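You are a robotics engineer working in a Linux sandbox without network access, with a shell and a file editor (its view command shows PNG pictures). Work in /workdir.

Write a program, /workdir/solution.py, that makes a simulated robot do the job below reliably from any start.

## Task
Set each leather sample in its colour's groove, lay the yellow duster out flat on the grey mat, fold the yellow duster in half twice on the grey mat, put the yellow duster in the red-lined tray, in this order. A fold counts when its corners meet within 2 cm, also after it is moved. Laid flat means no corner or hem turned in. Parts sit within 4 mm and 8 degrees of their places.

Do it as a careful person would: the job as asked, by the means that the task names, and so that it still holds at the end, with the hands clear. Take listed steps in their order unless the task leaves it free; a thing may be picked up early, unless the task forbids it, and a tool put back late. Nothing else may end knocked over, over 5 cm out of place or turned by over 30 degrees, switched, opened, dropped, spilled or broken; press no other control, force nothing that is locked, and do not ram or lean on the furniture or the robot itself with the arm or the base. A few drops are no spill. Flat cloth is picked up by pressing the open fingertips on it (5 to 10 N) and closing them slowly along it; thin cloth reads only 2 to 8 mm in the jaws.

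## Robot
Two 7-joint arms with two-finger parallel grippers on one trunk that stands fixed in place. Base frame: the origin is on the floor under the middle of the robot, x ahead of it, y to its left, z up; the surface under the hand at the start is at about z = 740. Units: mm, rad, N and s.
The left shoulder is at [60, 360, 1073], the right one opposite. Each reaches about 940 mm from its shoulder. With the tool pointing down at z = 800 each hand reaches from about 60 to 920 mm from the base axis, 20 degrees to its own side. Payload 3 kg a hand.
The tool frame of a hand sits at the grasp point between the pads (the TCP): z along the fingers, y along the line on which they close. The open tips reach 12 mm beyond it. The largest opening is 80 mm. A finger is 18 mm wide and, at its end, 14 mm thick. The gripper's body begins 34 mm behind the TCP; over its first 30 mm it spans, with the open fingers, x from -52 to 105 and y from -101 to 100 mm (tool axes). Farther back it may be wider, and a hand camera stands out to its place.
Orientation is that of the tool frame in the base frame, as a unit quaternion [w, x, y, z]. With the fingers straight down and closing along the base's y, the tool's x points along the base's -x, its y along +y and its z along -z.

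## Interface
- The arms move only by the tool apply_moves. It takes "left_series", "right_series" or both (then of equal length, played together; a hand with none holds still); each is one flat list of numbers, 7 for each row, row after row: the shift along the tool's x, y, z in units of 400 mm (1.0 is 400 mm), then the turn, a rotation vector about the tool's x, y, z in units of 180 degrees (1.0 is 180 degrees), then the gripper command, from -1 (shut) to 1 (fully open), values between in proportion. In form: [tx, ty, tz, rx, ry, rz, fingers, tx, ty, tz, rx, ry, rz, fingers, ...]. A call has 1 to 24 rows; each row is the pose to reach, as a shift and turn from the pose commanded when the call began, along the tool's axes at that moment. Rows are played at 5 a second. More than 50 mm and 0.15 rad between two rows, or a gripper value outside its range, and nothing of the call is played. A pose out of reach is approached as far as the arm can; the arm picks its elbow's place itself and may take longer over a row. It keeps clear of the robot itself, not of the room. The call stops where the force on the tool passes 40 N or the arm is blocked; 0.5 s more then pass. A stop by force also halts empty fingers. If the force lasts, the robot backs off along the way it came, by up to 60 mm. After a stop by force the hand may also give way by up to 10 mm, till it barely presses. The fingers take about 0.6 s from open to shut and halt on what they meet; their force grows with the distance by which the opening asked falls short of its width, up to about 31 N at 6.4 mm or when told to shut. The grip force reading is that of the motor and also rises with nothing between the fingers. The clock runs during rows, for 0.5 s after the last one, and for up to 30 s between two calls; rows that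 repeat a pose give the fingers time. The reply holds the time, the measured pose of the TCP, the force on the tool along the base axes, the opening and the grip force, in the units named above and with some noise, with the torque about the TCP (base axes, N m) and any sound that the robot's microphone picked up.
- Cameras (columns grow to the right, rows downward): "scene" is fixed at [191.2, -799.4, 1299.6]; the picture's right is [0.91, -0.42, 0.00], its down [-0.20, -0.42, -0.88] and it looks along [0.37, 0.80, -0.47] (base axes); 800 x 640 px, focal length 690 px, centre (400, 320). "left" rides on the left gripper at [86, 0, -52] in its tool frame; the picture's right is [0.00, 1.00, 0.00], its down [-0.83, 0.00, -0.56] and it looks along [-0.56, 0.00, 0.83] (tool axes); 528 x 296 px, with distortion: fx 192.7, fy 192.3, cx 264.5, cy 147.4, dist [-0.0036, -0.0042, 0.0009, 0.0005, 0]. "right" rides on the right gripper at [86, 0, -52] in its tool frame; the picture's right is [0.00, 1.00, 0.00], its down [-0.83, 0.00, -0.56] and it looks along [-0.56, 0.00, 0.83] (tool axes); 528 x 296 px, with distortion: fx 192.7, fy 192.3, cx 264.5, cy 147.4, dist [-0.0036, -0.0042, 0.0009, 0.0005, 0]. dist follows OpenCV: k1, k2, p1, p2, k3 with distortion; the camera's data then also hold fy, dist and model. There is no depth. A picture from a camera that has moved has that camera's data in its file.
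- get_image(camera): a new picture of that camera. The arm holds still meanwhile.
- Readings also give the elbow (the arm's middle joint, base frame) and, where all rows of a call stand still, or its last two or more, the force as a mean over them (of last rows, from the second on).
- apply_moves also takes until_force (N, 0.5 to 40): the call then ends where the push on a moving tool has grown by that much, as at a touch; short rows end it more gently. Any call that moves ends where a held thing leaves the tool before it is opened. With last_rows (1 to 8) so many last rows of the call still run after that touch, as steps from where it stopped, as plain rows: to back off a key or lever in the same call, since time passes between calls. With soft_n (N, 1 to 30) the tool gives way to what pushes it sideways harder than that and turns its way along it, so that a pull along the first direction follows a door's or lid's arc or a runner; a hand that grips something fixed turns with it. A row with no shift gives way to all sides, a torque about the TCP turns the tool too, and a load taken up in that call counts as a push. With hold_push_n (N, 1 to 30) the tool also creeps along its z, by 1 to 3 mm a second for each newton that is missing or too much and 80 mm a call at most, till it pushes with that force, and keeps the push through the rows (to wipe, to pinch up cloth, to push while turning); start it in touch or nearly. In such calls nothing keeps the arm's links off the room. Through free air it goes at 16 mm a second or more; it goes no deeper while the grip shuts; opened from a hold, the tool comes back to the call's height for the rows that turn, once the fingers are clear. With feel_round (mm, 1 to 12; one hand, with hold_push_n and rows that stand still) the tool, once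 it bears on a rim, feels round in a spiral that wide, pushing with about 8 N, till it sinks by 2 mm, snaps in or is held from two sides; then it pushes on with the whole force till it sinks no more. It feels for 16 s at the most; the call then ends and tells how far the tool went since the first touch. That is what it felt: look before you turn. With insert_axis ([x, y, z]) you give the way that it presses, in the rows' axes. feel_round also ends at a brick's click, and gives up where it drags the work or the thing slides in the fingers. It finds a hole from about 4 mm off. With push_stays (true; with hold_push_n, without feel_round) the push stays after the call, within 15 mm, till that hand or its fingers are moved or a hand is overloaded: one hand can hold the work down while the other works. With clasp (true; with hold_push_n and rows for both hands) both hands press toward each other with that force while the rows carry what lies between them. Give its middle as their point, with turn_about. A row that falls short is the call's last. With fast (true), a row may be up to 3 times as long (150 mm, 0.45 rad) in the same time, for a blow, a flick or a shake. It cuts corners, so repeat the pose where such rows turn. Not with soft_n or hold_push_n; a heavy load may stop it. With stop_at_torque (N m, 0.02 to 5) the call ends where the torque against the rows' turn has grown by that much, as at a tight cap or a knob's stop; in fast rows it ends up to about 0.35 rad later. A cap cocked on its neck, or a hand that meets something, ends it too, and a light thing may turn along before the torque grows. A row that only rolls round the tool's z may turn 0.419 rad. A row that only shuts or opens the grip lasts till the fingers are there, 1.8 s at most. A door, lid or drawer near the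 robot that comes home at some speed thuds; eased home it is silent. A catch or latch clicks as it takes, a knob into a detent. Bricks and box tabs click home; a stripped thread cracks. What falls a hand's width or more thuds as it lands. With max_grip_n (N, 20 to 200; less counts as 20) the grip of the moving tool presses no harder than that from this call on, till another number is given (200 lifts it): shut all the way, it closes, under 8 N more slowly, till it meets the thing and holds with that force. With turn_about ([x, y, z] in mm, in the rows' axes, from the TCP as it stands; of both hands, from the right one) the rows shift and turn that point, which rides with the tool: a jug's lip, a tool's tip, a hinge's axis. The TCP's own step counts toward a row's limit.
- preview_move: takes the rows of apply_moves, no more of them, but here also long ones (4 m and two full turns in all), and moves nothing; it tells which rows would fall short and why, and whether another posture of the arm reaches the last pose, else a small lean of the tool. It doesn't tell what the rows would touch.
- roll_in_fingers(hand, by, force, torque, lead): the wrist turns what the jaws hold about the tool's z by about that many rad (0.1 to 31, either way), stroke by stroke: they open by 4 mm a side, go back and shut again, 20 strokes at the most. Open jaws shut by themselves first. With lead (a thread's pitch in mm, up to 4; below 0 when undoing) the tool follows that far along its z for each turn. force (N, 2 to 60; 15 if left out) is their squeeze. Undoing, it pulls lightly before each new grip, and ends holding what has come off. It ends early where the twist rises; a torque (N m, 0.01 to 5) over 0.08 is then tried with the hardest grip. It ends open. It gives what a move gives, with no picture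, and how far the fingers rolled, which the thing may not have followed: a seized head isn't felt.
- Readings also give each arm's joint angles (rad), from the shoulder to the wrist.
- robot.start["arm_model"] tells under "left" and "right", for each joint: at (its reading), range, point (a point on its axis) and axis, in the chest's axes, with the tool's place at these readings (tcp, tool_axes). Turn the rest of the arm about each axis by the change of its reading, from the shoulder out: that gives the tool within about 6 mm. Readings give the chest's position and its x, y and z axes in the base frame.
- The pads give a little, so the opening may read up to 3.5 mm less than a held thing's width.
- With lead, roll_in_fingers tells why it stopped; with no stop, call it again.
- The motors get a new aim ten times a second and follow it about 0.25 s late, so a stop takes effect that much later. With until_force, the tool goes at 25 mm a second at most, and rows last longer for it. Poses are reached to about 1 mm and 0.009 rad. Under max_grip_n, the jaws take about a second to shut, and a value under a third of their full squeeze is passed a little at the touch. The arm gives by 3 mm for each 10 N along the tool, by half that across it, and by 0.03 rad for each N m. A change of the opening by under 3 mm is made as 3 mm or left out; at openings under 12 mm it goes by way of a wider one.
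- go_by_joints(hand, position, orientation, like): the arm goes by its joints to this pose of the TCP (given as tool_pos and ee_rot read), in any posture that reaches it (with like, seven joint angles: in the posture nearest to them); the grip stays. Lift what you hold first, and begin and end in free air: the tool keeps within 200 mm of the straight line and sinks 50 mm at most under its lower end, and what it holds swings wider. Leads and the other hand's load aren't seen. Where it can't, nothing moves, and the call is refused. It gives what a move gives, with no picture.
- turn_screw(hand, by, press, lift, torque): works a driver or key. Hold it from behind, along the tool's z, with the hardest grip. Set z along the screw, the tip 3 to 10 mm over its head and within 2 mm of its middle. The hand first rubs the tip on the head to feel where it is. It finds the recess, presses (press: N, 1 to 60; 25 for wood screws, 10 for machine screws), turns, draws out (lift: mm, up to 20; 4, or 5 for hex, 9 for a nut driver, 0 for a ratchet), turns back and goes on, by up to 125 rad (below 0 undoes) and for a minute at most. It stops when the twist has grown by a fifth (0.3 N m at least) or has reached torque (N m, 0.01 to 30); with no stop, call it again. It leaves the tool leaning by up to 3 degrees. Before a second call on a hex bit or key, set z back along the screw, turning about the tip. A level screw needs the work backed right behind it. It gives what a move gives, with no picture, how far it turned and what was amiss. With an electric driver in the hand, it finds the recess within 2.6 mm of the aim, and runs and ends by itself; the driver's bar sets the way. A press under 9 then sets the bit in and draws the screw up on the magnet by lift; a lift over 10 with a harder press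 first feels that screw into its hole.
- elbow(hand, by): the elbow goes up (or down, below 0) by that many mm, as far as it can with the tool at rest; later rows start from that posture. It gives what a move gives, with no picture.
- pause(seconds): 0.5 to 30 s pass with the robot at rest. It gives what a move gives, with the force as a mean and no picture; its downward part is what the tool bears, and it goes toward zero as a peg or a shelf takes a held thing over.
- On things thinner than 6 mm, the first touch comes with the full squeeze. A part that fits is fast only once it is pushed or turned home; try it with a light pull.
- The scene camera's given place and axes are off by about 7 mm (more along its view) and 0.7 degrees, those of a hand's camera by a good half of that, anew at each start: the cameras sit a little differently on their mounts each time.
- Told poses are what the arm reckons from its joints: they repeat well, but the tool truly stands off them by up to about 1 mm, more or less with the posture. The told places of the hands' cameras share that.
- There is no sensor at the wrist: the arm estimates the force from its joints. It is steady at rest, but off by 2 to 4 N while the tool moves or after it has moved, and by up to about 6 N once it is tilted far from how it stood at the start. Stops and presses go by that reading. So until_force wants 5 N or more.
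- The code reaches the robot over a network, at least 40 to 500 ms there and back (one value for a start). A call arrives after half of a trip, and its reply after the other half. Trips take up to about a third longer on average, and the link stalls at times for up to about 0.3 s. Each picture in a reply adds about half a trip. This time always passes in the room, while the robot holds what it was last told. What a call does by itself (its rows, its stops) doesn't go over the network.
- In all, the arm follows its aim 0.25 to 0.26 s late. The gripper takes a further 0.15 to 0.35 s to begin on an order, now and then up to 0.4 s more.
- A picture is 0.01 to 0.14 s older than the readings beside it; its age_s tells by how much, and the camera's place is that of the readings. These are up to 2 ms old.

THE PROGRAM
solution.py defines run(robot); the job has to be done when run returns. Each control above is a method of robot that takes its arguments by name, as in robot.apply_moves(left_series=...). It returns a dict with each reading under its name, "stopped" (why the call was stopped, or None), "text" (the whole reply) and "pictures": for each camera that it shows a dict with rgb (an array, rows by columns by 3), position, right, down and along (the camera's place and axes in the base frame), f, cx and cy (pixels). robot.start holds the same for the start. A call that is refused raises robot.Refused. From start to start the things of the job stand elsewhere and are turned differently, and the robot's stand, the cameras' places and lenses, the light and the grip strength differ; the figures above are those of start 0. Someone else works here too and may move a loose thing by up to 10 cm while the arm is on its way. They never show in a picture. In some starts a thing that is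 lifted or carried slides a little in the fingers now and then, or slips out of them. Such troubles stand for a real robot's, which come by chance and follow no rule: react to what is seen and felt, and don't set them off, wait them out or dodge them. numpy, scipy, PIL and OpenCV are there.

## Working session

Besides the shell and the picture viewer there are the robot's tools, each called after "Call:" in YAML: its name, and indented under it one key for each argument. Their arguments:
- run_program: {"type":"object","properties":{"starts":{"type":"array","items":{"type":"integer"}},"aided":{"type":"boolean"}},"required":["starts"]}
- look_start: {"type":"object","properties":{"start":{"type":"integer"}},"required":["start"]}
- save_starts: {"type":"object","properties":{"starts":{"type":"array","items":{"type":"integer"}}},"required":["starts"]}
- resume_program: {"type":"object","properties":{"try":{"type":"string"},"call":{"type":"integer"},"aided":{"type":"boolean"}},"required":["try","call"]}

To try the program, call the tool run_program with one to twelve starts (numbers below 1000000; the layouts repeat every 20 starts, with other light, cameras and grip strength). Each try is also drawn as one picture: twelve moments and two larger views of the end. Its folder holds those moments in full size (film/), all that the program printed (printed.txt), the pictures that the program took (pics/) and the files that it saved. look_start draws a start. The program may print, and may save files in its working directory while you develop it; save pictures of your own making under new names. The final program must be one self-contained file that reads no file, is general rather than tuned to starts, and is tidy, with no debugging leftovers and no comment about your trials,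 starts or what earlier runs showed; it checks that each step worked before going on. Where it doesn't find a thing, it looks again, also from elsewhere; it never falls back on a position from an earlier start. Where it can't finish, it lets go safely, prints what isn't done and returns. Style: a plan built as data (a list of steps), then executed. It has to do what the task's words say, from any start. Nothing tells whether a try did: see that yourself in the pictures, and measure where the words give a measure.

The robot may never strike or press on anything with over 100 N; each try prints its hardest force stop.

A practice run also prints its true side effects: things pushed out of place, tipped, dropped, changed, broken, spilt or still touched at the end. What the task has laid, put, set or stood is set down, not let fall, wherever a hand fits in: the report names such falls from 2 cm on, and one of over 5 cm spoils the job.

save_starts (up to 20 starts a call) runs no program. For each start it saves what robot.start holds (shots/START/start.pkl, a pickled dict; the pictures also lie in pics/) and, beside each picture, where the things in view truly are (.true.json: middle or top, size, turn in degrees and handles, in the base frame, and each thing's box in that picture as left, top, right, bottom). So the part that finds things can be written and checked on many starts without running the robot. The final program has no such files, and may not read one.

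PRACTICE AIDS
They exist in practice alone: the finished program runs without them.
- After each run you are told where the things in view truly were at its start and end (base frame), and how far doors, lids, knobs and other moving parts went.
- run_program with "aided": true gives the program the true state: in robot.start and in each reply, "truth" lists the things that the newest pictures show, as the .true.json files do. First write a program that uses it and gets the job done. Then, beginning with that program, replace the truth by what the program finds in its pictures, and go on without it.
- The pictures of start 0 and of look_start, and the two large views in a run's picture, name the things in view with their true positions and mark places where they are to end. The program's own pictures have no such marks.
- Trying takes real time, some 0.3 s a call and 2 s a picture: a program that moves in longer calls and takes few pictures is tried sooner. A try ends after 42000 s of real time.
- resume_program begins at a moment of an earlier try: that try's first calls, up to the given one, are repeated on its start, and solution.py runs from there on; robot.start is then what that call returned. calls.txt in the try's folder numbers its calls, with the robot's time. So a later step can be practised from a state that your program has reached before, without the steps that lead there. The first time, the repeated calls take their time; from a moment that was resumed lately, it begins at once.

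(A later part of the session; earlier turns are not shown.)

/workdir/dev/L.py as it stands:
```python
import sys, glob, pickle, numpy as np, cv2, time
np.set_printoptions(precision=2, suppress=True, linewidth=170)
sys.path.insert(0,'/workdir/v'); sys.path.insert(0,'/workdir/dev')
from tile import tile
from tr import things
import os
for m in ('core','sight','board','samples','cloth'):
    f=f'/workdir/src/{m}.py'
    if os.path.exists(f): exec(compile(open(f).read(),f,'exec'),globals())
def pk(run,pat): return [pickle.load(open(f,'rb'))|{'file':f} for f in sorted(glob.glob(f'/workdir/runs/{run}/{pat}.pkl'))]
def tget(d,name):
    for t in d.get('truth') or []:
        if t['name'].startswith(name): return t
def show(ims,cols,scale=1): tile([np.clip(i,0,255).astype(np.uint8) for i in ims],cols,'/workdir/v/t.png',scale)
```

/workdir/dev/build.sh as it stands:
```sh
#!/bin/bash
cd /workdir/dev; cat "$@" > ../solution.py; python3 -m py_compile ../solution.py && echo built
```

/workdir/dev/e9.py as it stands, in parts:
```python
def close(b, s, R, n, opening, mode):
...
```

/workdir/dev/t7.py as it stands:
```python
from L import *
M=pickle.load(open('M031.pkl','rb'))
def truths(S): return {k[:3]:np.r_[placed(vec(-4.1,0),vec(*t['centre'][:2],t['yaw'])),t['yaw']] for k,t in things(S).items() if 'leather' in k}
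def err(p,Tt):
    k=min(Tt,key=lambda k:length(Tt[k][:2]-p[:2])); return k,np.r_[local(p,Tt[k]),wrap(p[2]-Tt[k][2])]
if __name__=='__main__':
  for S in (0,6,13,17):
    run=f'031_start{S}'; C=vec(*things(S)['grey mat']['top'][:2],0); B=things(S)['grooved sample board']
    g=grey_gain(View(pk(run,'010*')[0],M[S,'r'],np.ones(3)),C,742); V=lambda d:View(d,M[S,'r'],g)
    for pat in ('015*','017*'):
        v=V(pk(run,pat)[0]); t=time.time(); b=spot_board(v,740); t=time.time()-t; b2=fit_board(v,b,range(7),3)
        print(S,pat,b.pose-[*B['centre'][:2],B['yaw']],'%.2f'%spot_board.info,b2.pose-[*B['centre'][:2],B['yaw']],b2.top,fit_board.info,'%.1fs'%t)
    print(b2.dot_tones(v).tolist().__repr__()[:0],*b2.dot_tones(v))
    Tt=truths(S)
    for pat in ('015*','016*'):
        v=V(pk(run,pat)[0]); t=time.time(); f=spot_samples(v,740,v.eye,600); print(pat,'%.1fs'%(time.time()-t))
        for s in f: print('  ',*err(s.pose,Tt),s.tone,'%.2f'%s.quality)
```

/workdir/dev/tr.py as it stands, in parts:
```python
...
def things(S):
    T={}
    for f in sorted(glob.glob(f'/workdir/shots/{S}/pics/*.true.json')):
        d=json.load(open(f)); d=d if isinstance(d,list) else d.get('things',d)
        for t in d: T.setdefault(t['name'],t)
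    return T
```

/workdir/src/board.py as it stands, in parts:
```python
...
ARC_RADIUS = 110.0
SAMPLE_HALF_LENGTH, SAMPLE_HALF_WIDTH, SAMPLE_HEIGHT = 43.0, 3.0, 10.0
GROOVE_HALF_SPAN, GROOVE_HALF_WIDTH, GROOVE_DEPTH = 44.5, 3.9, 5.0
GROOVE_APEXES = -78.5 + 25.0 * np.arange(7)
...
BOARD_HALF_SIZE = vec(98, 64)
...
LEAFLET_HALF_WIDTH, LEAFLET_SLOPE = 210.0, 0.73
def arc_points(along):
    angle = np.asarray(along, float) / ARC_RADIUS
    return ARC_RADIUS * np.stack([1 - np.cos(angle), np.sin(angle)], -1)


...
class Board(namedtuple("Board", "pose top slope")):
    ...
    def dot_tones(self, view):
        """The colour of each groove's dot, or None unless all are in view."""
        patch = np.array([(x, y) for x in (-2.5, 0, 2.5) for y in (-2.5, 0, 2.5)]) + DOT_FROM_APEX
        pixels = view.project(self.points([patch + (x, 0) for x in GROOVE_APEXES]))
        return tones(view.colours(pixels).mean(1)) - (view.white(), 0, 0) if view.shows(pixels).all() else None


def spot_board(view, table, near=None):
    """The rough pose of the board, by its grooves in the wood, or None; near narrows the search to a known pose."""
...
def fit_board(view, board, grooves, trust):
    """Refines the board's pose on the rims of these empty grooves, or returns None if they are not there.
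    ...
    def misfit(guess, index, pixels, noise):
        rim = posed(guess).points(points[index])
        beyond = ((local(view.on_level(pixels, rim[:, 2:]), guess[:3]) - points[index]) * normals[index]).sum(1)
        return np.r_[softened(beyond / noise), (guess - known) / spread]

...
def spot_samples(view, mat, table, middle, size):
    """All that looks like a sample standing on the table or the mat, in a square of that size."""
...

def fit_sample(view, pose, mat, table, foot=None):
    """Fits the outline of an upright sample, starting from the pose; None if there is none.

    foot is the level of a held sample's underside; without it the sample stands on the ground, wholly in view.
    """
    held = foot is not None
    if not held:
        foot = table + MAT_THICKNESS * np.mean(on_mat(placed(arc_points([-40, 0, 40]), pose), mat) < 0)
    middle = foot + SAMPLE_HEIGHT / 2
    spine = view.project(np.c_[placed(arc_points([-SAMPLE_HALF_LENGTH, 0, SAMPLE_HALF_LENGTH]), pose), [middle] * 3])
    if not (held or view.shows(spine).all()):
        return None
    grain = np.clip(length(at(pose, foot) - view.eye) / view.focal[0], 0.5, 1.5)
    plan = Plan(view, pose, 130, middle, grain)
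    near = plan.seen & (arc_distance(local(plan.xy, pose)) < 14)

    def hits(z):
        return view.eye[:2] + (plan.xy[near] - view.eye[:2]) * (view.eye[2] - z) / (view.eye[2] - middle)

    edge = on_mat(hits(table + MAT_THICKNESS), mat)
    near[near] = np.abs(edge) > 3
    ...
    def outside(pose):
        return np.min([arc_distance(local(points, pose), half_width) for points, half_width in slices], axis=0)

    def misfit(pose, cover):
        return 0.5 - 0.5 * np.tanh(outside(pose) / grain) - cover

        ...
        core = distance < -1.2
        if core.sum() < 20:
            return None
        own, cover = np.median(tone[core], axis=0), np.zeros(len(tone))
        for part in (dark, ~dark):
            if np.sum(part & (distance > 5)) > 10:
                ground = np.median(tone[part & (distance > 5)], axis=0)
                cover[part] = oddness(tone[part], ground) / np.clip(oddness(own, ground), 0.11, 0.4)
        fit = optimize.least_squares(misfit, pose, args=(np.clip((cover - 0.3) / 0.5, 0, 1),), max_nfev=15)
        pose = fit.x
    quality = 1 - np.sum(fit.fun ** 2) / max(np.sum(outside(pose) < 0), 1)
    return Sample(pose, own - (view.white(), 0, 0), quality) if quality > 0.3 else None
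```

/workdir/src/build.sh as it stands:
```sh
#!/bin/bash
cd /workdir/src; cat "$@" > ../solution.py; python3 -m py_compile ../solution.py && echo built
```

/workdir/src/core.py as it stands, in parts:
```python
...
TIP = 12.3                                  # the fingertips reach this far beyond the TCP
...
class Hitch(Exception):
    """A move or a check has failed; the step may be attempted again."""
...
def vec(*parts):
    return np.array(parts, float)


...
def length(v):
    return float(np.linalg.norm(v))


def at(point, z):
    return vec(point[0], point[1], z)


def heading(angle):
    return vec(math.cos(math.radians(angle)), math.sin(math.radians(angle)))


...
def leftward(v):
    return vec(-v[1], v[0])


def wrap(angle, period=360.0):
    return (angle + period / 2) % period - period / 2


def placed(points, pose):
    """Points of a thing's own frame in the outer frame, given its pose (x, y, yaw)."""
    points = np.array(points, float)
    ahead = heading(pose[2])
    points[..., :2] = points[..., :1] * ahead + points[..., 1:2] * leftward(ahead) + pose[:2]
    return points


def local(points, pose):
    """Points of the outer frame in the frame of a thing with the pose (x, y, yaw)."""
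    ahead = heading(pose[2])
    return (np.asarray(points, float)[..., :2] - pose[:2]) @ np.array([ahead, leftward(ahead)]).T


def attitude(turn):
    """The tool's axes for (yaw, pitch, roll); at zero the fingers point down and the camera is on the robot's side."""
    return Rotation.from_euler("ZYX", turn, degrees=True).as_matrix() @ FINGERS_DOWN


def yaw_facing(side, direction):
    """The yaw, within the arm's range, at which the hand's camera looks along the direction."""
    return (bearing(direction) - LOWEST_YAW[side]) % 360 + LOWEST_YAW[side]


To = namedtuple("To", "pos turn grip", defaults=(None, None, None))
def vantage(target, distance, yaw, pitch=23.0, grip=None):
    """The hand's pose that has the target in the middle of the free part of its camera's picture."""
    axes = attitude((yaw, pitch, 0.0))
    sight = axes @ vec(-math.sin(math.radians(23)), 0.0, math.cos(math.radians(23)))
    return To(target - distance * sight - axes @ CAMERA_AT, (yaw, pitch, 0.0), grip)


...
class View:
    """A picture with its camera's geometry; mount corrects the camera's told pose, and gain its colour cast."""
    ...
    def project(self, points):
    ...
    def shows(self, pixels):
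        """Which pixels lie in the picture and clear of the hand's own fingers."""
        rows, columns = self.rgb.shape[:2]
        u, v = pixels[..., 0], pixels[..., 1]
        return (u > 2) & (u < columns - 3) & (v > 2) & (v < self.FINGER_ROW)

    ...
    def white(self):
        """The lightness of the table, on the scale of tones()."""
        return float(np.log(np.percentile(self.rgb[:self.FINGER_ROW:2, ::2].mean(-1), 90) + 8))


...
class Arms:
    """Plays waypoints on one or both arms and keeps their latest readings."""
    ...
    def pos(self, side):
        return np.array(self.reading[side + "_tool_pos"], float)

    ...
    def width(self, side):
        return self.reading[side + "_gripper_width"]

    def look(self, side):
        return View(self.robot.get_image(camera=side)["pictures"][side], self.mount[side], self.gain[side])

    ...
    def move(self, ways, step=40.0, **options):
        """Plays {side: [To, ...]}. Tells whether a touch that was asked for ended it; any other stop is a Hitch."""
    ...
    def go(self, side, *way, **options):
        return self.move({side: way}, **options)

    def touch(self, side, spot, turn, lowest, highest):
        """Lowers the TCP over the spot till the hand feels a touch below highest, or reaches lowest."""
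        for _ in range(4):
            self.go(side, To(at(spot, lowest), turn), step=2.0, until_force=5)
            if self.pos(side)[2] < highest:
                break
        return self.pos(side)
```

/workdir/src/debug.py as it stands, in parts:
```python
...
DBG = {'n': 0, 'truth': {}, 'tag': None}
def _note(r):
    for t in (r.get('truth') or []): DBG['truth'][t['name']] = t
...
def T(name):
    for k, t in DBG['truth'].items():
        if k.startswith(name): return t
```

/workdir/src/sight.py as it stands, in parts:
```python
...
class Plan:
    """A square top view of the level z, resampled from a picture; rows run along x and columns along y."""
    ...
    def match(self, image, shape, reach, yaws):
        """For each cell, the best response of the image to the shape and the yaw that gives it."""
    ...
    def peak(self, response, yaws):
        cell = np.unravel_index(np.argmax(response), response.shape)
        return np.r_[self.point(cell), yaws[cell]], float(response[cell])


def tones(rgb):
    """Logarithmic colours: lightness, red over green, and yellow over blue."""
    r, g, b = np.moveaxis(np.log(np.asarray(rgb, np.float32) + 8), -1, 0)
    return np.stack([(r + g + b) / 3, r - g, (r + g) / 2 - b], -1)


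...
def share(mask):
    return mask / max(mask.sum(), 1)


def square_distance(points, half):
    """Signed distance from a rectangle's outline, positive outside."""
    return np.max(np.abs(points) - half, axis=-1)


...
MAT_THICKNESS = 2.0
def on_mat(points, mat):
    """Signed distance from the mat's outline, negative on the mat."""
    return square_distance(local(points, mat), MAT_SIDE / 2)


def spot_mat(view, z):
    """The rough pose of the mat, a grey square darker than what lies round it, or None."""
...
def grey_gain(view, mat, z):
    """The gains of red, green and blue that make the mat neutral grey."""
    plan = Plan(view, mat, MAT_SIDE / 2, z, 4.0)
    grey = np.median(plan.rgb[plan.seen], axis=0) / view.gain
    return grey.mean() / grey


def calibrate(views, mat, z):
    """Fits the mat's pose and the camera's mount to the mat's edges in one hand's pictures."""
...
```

View /workdir/v/t.png

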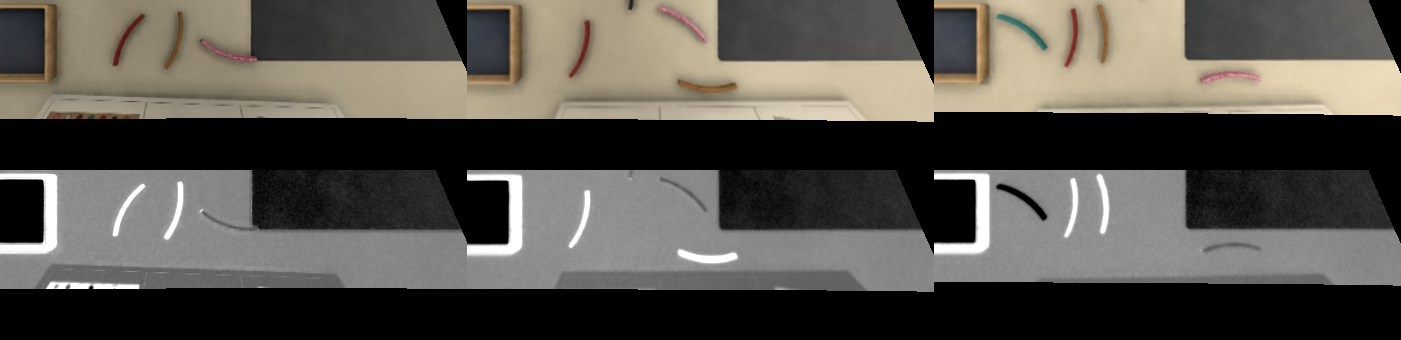

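```bash
cd /workdir && python3 - <<'E'
s=open('src/board.py').read()
s=s.replace('''def fit_sample(view, pose, mat, table, foot=None):
    """Fits the outline of an upright sample, starting from the pose; None if there is none.

    foot is the level of a held sample's underside; without it the sample stands on the ground, wholly in view.
    """
    held = foot is not None
    if not held:
        foot = table + MAT_THICKNESS * np.mean(on_mat(placed(arc_points([-40, 0, 40]), pose), mat) < 0)
    middle = foot + SAMPLE_HEIGHT / 2
    spine = view.project(np.c_[placed(arc_points([-SAMPLE_HALF_LENGTH, 0, SAMPLE_HALF_LENGTH]), pose), [middle] * 3])
    if not (held or view.shows(spine).all()):
        return None
    grain''','''def ground_under(pose, mat, table):
    """The level of a standing sample's underside at its apex."""
    return table + MAT_THICKNESS * np.mean(on_mat(placed(arc_points([-40, 0, 0, 40]), pose), mat) < 0)


def fit_sample(view, pose, mat, table):
    """Fits a sample that stands on the table or the mat, starting from the pose; None if none is wholly in view."""
    foot = ground_under(pose, mat, table)
    spine = placed(arc_points([-SAMPLE_HALF_LENGTH, 0, SAMPLE_HALF_LENGTH]), pose)
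    if not view.shows(view.project(np.c_[spine, np.full(3, foot + SAMPLE_HEIGHT / 2)])).all():
        return None
    return fit_outline(view, mat, table, foot, lambda change: pose + change, 3)


def fit_outline(view, mat, table, foot, posed, count):
    """Fits an upright sample whose underside is at the level foot and whose pose is posed(count numbers near zero)."""
    middle, change = foot + SAMPLE_HEIGHT / 2, np.zeros(count)
    pose = posed(change)
    grain''')
s=s.replace('''    def misfit(pose, cover):
        return 0.5 - 0.5 * np.tanh(outside(pose) / grain) - cover''','''    def misfit(change, cover):
        return 0.5 - 0.5 * np.tanh(outside(posed(change)) / grain) - cover''')
s=s.replace('''        fit = optimize.least_squares(misfit, pose, args=(np.clip((cover - 0.3) / 0.5, 0, 1),), max_nfev=15)
        pose = fit.x
''','''        fit = optimize.least_squares(misfit, change, args=(np.clip((cover - 0.3) / 0.5, 0, 1),), max_nfev=15)
        change, pose = fit.x, posed(fit.x)
''')
s+='''

def tone_gap(one, other):
    return length((one - other) * (0.5, 1, 1))


def spot_leaflet(view, table):
    """The pose of the middle of the leaflet's foot, with +x into the leaflet, or None."""
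    plan = Plan(view, view.eye, 800, table, 2.0)
    light, red, yellow = np.moveaxis(tones(plan.rgb), -1, 0)
    pale = plan.seen & (light > view.white() - 0.7) & (red < 0.12) & (yellow > 0.08) & (yellow < 0.27)
    paper = light - 4 * yellow
    step = (np.roll(paper, -2, 0) - np.roll(paper, 2, 0)) * (np.roll(pale, -2, 0) & np.roll(pale, 2, 0))

    def shape(points):
        return share(square_distance(points, vec(2, LEAFLET_HALF_WIDTH)) < 0)

    pose, score = plan.peak(*plan.match(np.clip(step, -0.4, 0.4), shape, LEAFLET_HALF_WIDTH, np.arange(-30, 30, 0.5)))
    spot_leaflet.info = score  #DBG
    return pose if score > 0.12 else None
'''
open('src/board.py','w').write(s)
E
cat > src/site.py <<'E'


# ---------------------------------------------------------------- the workplace

class Site:
    """The arms, and what is known of the table that they work on."""

    SURVEY_SPOTS = ((540, 0), (620, 150), (620, -150), (420, 150), (420, -150))

    def __init__(self, robot):
        self.arms = Arms(robot)
        self.table = 740.0
        self.mat = None
        self.leaflet = None
        self.contact = {}       # each hand's TCP height when its fingertips touch the mat

    def point(self, x, y, z=None):
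        """A point given in the mat's frame, with its height over the table."""
        return at(placed(vec(x, y), self.mat), self.table + (MAT_THICKNESS if z is None else z))

    def aside(self, side):
        """The way of a hand up and out to its own side."""
        here = self.arms.pos(side)
        rest = vec(400, (450 if side == "left" else -450) + (0 if self.mat is None else self.mat[1] / 2), self.table + 260)
        return [To(at(here, max(here[2], self.table + 130))), To(rest, (0, 0, 0))]

    def get_bearings(self):
        """Finds the mat, feels its height with each hand, and calibrates each hand's camera on its edges."""
        arms, poses = self.arms, []
        for side, other, sign in (("left", "right", -1), ("right", "left", 1)):
            arms.move({other: self.aside(other), side: [To(at(arms.pos(side), self.table + 300), grip=44)]})
            if self.mat is None:
                self.mat = self.search_mat(side)
            views = []
            for x, y, distance, yaw, pitch in ((0, 0, 450, 0, 23), (0, 0, 340, 90, 23), (70, 0, 300, 165, 23),
                                               (90, 20, 210, 90, 0), (110, 0, 210, 0, 0)):
                arms.go(side, vantage(self.point(x, sign * y), distance, sign * yaw, pitch))
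                views.append(arms.look(side))
            arms.gain[side] = grey_gain(views[0], self.mat, self.point(0, 0)[2])
            self.feel_mat(side)
            views = [View(view.picture, np.zeros(6), arms.gain[side]) for view in views]
            try:
                pose, arms.mount[side] = calibrate(views, self.mat, self.contact[side] - TIP)
            except Hitch:
                self.mat = None
                raise
            poses.append(pose)
            self.mat = np.mean(poses, axis=0)
            print(side, pose, arms.mount[side].round(2), calibrate.info, self.contact[side])  #DBG
        self.table = np.mean(list(self.contact.values())) - TIP - MAT_THICKNESS

    def search_mat(self, side):
        for spot in self.SURVEY_SPOTS:
            self.arms.go(side, vantage(at(spot, self.table), 470, 0))
            pose = spot_mat(self.arms.look(side), self.table + MAT_THICKNESS)
            if pose is not None:
                return pose
        raise Hitch("the grey mat is not found")

    def feel_mat(self, side):
        spot, level = self.point(0, 40), self.table + MAT_THICKNESS + TIP
        self.arms.go(side, To(at(spot, level + 40), (0, 0, 0)), To(at(spot, level + 12)))
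        self.contact[side] = self.arms.touch(side, spot, (0, 0, 0), level - 12, level + 6)[2]
        self.arms.go(side, To(at(spot, level + 100)))

    def clearance(self, pos, turn):
        """How far the hand's body stays in front of the leaflet at this pose."""
        if self.leaflet is None:
            return math.inf
        body = [(x, y, -34) for x in (-30, 30) for y in (-101, 101)] + [(-52, 0, -60), (110, -25, -40), (110, 25, -40)]
        points = pos + np.array(body) @ attitude(turn).T
        own = local(points, self.leaflet)
        gaps = LEAFLET_SLOPE * (points[:, 2] - self.table) - own[:, 0]
        return gaps.min() if np.abs(own[:, 1]).min() < LEAFLET_HALF_WIDTH + 20 else math.inf

    def clear_of_leaflet(self, pos, turn, margin):
        """The position, moved away from the leaflet as far as the hand needs."""
        lack = margin - self.clearance(pos, turn)
        return pos - lack * at(heading(self.leaflet[2]), 0) if lack > 0 else pos
E
cat > src/samples.py <<'E'


# ---------------------------------------------------------------- the samples

Hold = namedtuple("Hold", "pose drop")     # a held sample's pose in the hand's level frame, and its underside below the TCP


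class Sorter:
    """Sets the samples in their grooves, with the right hand."""

    HAND = "right"
    SEARCH_SPOTS = ((140, -290), (-70, -290), (130, -60), (-70, -60), (140, -480), (-70, -480), (30, 120))
    BITE = 3.5          # the fingertips' height over a held sample's underside
    STEEPEST_LEAN = 21

    def __init__(self, site):
        self.site, self.arms = site, site.arms
        self.board = None
        self.dots = None
        self.loose = {}     # groove number -> where its sample was last seen
        self.filled = set()

    @property
    def empty(self):
        return [number for number in range(len(GROOVE_APEXES)) if number not in self.filled]

    def look_from(self, pose):
        here = self.arms.pos(self.HAND)
        self.arms.go(self.HAND, To(at(here, max(here[2], min(pose.pos[2], self.site.table + 90)))), pose)
        return self.arms.look(self.HAND)

    def hand_frame(self):
        return np.r_[self.arms.pos(self.HAND)[:2], self.arms.turn(self.HAND)[0]]

    # ---- finding

    def find_board(self):
        """Finds the board and reads the colour of each groove's dot."""
        site = self.site
        for spot in self.SEARCH_SPOTS[1:]:
            rough = spot_board(self.look_from(vantage(site.point(*spot), 340, 0)), site.table)
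            if rough is None:
                continue
            view = self.look_from(vantage(at(rough.pose, rough.top), 210, wrap(rough.pose[2] + 90, 180)))
            rough = spot_board(view, site.table, rough.pose)
            board = rough and fit_board(view, rough, self.empty, 3.0)
            if board and board.dot_tones(view) is not None:
                self.board, self.dots = board, board.dot_tones(view)
                return
        raise Hitch("the grooved board is not found")

    def find_samples(self, wanted):
        """Looks round till the wanted grooves' samples are seen, and matches all loose ones to the dots by colour."""
        site, seen = self.site, []
        for spot in self.SEARCH_SPOTS:
            view = self.look_from(vantage(site.point(*spot), 340, 0))
            if site.leaflet is None:
                site.leaflet = spot_leaflet(view, site.table)
            for sample in spot_samples(view, site.mat, site.table, view.eye, 640):
                off_board = square_distance(local(sample.pose, self.board.pose), BOARD_HALF_SIZE) > 3
                if off_board and sample.quality > 0.7:
                    seen.append(sample)
            seen.sort(key=lambda sample: -sample.quality)
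            seen = [one for i, one in enumerate(seen) if all(length((one.pose - other.pose)[:2]) > 15 for other in seen[:i])]
            costs = np.array([[tone_gap(sample.tone, self.dots[number]) + 1 - sample.quality for sample in seen]
                              for number in self.empty]).reshape(len(self.empty), len(seen))
            pairs = zip(*optimize.linear_sum_assignment(np.minimum(costs, 0.5)))
            self.loose = {self.empty[row]: seen[column].pose for row, column in pairs if costs[row, column] < 0.42}
            print('seen', len(seen), np.round(costs.min(1), 2) if seen else '', site.leaflet)  #DBG
            if all(number in self.loose for number in wanted):
                return
        if not self.loose:
            raise Hitch("no loose sample is found")

    def survey(self):
        self.find_board()
        self.find_samples(self.empty)

    def best_match(self, tone):
        return min(self.empty, key=lambda number: tone_gap(tone, self.dots[number]))

    def close_look(self, number, yaw):
        """Measures a sample from straight over it, with the hand turned for the grasp; None if it has gone."""
        site, pose = self.site, self.loose[number]
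        turn = (yaw, 0, 0)
        over = site.clear_of_leaflet(at(pose[:2] + 12 * heading(yaw), site.table + 85), turn, 25)
        view = self.look_from(To(over, turn, 16))
        sample = fit_sample(view, pose, site.mat, site.table)
        if sample and sample.quality > 0.75 and self.best_match(sample.tone) == number:
            return sample.pose
        for sample in spot_samples(view, site.mat, site.table, pose, 360):
            if sample.quality > 0.75 and tone_gap(sample.tone, self.dots[number]) < 0.25:
                return sample.pose
        return None

    # ---- picking up

    def grasp_pose(self, pose, yaw, lean, opening):
        """The TCP's pose at a sample's apex; a leaning hand keeps its lower finger still while the fingers close."""
        site, turn = self.site, (yaw, 0, lean)
        axes, slant = attitude(turn), math.sin(math.radians(abs(lean)))
        downhill = -np.sign(axes[2, 1]) * axes[:, 1] * (lean != 0)
        lower_finger = placed([(x, y) for x in (-9, 9) for y in (12, 18)], np.r_[pose[:2], yaw + 180 * (lean > 0)])
        floor = site.table + MAT_THICKNESS * (on_mat(lower_finger, site.mat).min() < 0)
        height = max(ground_under(pose, site.mat, site.table) + self.BITE, floor + 0.7 + 17 * slant)
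        tips = at(pose, height) + at(downhill, 0) * 4 * slant - downhill * max(opening / 2 - SAMPLE_HALF_WIDTH - 1.5, 0)
        return To(tips - TIP * axes[:, 2], turn, opening)

    def choose_grasp(self, pose):
        """The hand's yaw and lean for a sample: clear of the leaflet, and able to turn on to the groove."""
        options = []
        for offset in (90, -90):
            yaw, yaw_at_board = (yaw_facing(self.HAND, heading(a + offset)) for a in (pose[2], self.board.pose[2]))
            awkward = sum(100 * (not -105 < a < 205) for a in (yaw, yaw_at_board)) + (abs(yaw) + 2 * abs(yaw_at_board)) / 90
            for lean in range(-self.STEEPEST_LEAN, self.STEEPEST_LEAN + 1, 3):
                lack = max(10 - self.site.clearance(*self.grasp_pose(pose, yaw, lean, 16)[:2]), 0)
                options.append((awkward + abs(lean) + 5 * lack, yaw, lean))
        return min(options)[1:]

    def locate(self, number):
        """The sample's pose from close by, with the hand left over it, and the grasp for it."""
        for _ in range(4):
            if number not in self.loose:
                self.find_samples([number])
                if number not in self.loose:
                    break
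            before = self.loose[number]
            pose = self.close_look(number, self.choose_grasp(before)[0])
            if pose is None:
                del self.loose[number]
                continue
            self.loose[number] = pose
            if length((pose - before)[:2]) < 12 and abs(wrap(pose[2] - before[2])) < 12:
                yaw, lean = self.choose_grasp(before)
                return pose, yaw + wrap(pose[2] - before[2]), lean
        raise Hitch("the sample is not found")

    def pick(self, number):
        """Takes the sample by its middle and lifts it just clear of the board's top."""
        site, arms, hand = self.site, self.arms, self.HAND
        pose, yaw, lean = self.locate(number)
        ajar, shut = (self.grasp_pose(pose, yaw, lean, opening) for opening in (16, 6))
        arms.go(hand, To(site.clear_of_leaflet(ajar.pos + (0, 0, 45), ajar.turn, 15), ajar.turn),
                To(ajar.pos + (0, 0, 14), ajar.turn))
        if arms.go(hand, ajar, step=4, until_force=7) and arms.pos(hand)[2] > ajar.pos[2] + 2:
            raise Hitch("the fingers came down on something")
        arms.go(hand, To(shut.pos, shut.turn, 4), To(shut.pos, shut.turn, 0))
        dbg_pick(self, number, pose, yaw, lean)  #DBG
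        del self.loose[number]
        if not 1.5 < arms.width(hand) < 8:
            raise Hitch("the fingers did not close on the sample")
        drop = TIP + self.BITE if lean == 0 else TIP + 5
        lifted = at(shut.pos, site.table + 28 + drop)
        arms.go(hand, To(lifted), To(site.clear_of_leaflet(lifted, (yaw, 0, 0), 25), (yaw, 0, 0)), step=15)
        return self.inspect(wrap(pose[2] - yaw), drop)

    def inspect(self, offset, drop):
        """Measures how the sample sits in the fingers; offset is its yaw less the hand's, 90 or -90."""
        site, frame = self.site, self.hand_frame()

        def posed(change):
            yaw = frame[2] + 90 * np.sign(offset) + math.degrees(change[0] / ARC_RADIUS)
            grip = frame[:2] + change[1] * leftward(heading(frame[2]))
            return np.r_[grip - placed(arc_points(change[0]), vec(0, 0, yaw)), yaw]

        foot = self.arms.pos(self.HAND)[2] - drop
        seen = fit_outline(self.arms.look(self.HAND), site.mat, site.table, foot, posed, 2)
        pose = seen.pose if seen and seen.quality > 0.6 else posed(np.zeros(2))
        hold = Hold(np.r_[local(pose, frame), pose[2] - frame[2]], drop)
        print('  hold', hold.pose.round(2), seen and round(seen.quality, 2), end=' ')  #DBG
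        return hold

    # ---- setting down

    def over_groove(self, number, hold, height):
        """The hand's pose that has the held sample's underside at that height over the top of its groove."""
        groove, top = self.board.groove(number)
        yaw = yaw_facing(self.HAND, heading(groove[2] - hold.pose[2]))
        return To(at(groove[:2] - placed(hold.pose[:2], vec(0, 0, yaw)), top + height + hold.drop), (yaw, 0, 0))

    def insert(self, number, hold):
        site, arms, hand = self.site, self.arms, self.HAND
        arms.go(hand, self.over_groove(number, hold, 14), step=30)
        view = arms.look(hand)
        rough = spot_board(view, site.table, self.board.pose)
        moved = rough is None or length((rough.pose - self.board.pose)[:2]) > 8
        print('spot %.2f' % spot_board.info, moved, end=' ')  #DBG
        others = [n for n in self.empty if n != number] or [number]
        board = None if moved else fit_board(view, self.board, others, 0.3)
        if board:
            print('board', (board.pose - self.board.pose).round(2), *fit_board.info, end=' ')  #DBG
            self.board = board
        arms.go(hand, self.over_groove(number, hold, 3))
        arms.go(hand, self.over_groove(number, hold, -GROOVE_DEPTH - 3), step=2, until_force=6)
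        depth = self.board.groove(number)[1] - (arms.pos(hand)[2] - hold.drop)
        print('depth %.1f' % depth, end=' ')  #DBG
        arms.go(hand, To(grip=13))
        here, yaw = arms.pos(hand), arms.turn(hand)[0]
        arms.go(hand, To(here + (0, 0, 15)), To(here + at(10 * heading(yaw), 75)))
        view = arms.look(hand)
        self.filled.add(number)
        if self.empty:
            self.board = fit_board(view, self.board, self.empty, 0.5) or self.board
        dbg_set(self, number)  #DBG

    def set_sample(self, number):
        self.insert(number, self.pick(number))
E
cat >> src/debug.py <<'E'
NAMES = ('tan', 'black', 'red l', 'teal', 'brown', 'silver', 'pink')
def tpose(n):
    t = T(NAMES[n]); return t and np.r_[placed(vec(-4.1, 0), vec(*t['centre'][:2], t['yaw'])), t['yaw']]
def dbg_pick(self, n, pose, yaw, lean):
    a = self.arms; tp = DBG.get('first', {}).get(n)
    print(NAMES[n][:3], 't', a.reading['time_s'], 'yaw %.0f lean %d' % (yaw, lean), 'w', a.width('right'), end=' ')
    if lean: print('clear %.0f' % self.site.clearance(a.pos('right'), a.turn('right')), end=' '); a.look('right', 'lean')
def dbg_set(self, n):
    t, B = T(NAMES[n]), T('grooved')
    if t and B:
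        bp = vec(*B['centre'][:2], B['yaw'])
        print('=>', (local(tpose(n), bp) - (GROOVE_APEXES[n], 0)).round(1), wrap(t['yaw'] - B['yaw']), 'tilt', t['tilt'], t['foot_top_z'])
    else: print()
E
cat > src/x2.py <<'E'
def run(robot):
    np.set_printoptions(precision=2, suppress=True); _note(robot.start)
    site = Site(robot); so = Sorter(site)
    site.get_bearings(); print('mat err', site.mat[:2] - T('grey mat')['top'][:2], site.table)
    so.survey()
    for n in range(7):
        try: so.set_sample(n)
        except Hitch as e:
            print('HITCH', n, e); a = site.arms; a.look('right', 'hitch'); a.go('right', To(grip=16)); a.go('right', To(a.pos('right') + (0, 0, 60)))
    print(site.arms.reading['time_s'], _time.time() - _T0)
E
cd dev; sed -i "s/for m in ('core','sight','board','samples','cloth')/for m in ('core','sight','board','site','samples','cloth')/" L.py; cat > t12.py <<'E'
from t7 import *
for S in (0,6,13,17):
    run=f'031_start{S}'; C=vec(*things(S)['grey mat']['top'][:2],0)
    g=grey_gain(View(pk(run,'010*')[0],M[S,'r'],np.ones(3)),C,742)
    Lf=things(S).get('sample leaflet',{'centre':[925,-190],'yaw':-89})
    for pat in ('001*','015*','016*'):
        t=time.time(); p=spot_leaflet(View(pk(run,pat)[0],M[S,'r'],g),740); print(S,pat,p is not None and p-np.r_[placed(vec(-96.5,0),vec(*Lf['centre'][:2],Lf['yaw']+90)),Lf['yaw']+90],'%.2f %.1fs'%(spot_leaflet.info,time.time()-t))
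E
python3 t12.py; cd ../src; ./build.sh core.py sight.py board.py site.py samples.py debug.py x2.py
```

```text
0 001* [  0.22 -26.22   0.5 ] 0.35 1.2s
0 015* [-284.23 -115.59   -0.5 ] 0.12 1.1s
0 016* [ 2.38 -4.88  0.  ] 0.40 1.1s
6 001* [3.75 3.79 0.  ] 0.40 1.1s
6 015* False 0.07 1.2s
6 016* [3.87 1.88 0.  ] 0.40 1.1s
13 001* [ 0.95 -4.79  0.  ] 0.39 1.1s
13 015* False 0.11 1.1s
13 016* [ 2.87 -2.5  -0.5 ] 0.40 1.1s
17 001* [-478.99 -411.47   -1.  ] 0.20 1.2s
17 015* False 0.06 1.2s
17 016* [2.56 7.04 0.  ] 0.39 1.1s
built
```

```bash
cd /workdir/src; sed -i 's/if score > 0.12 else None/if score > 0.27 else None/' board.py; ./build.sh core.py sight.py board.py site.py samples.py debug.py x2.py
```

```text
built
```

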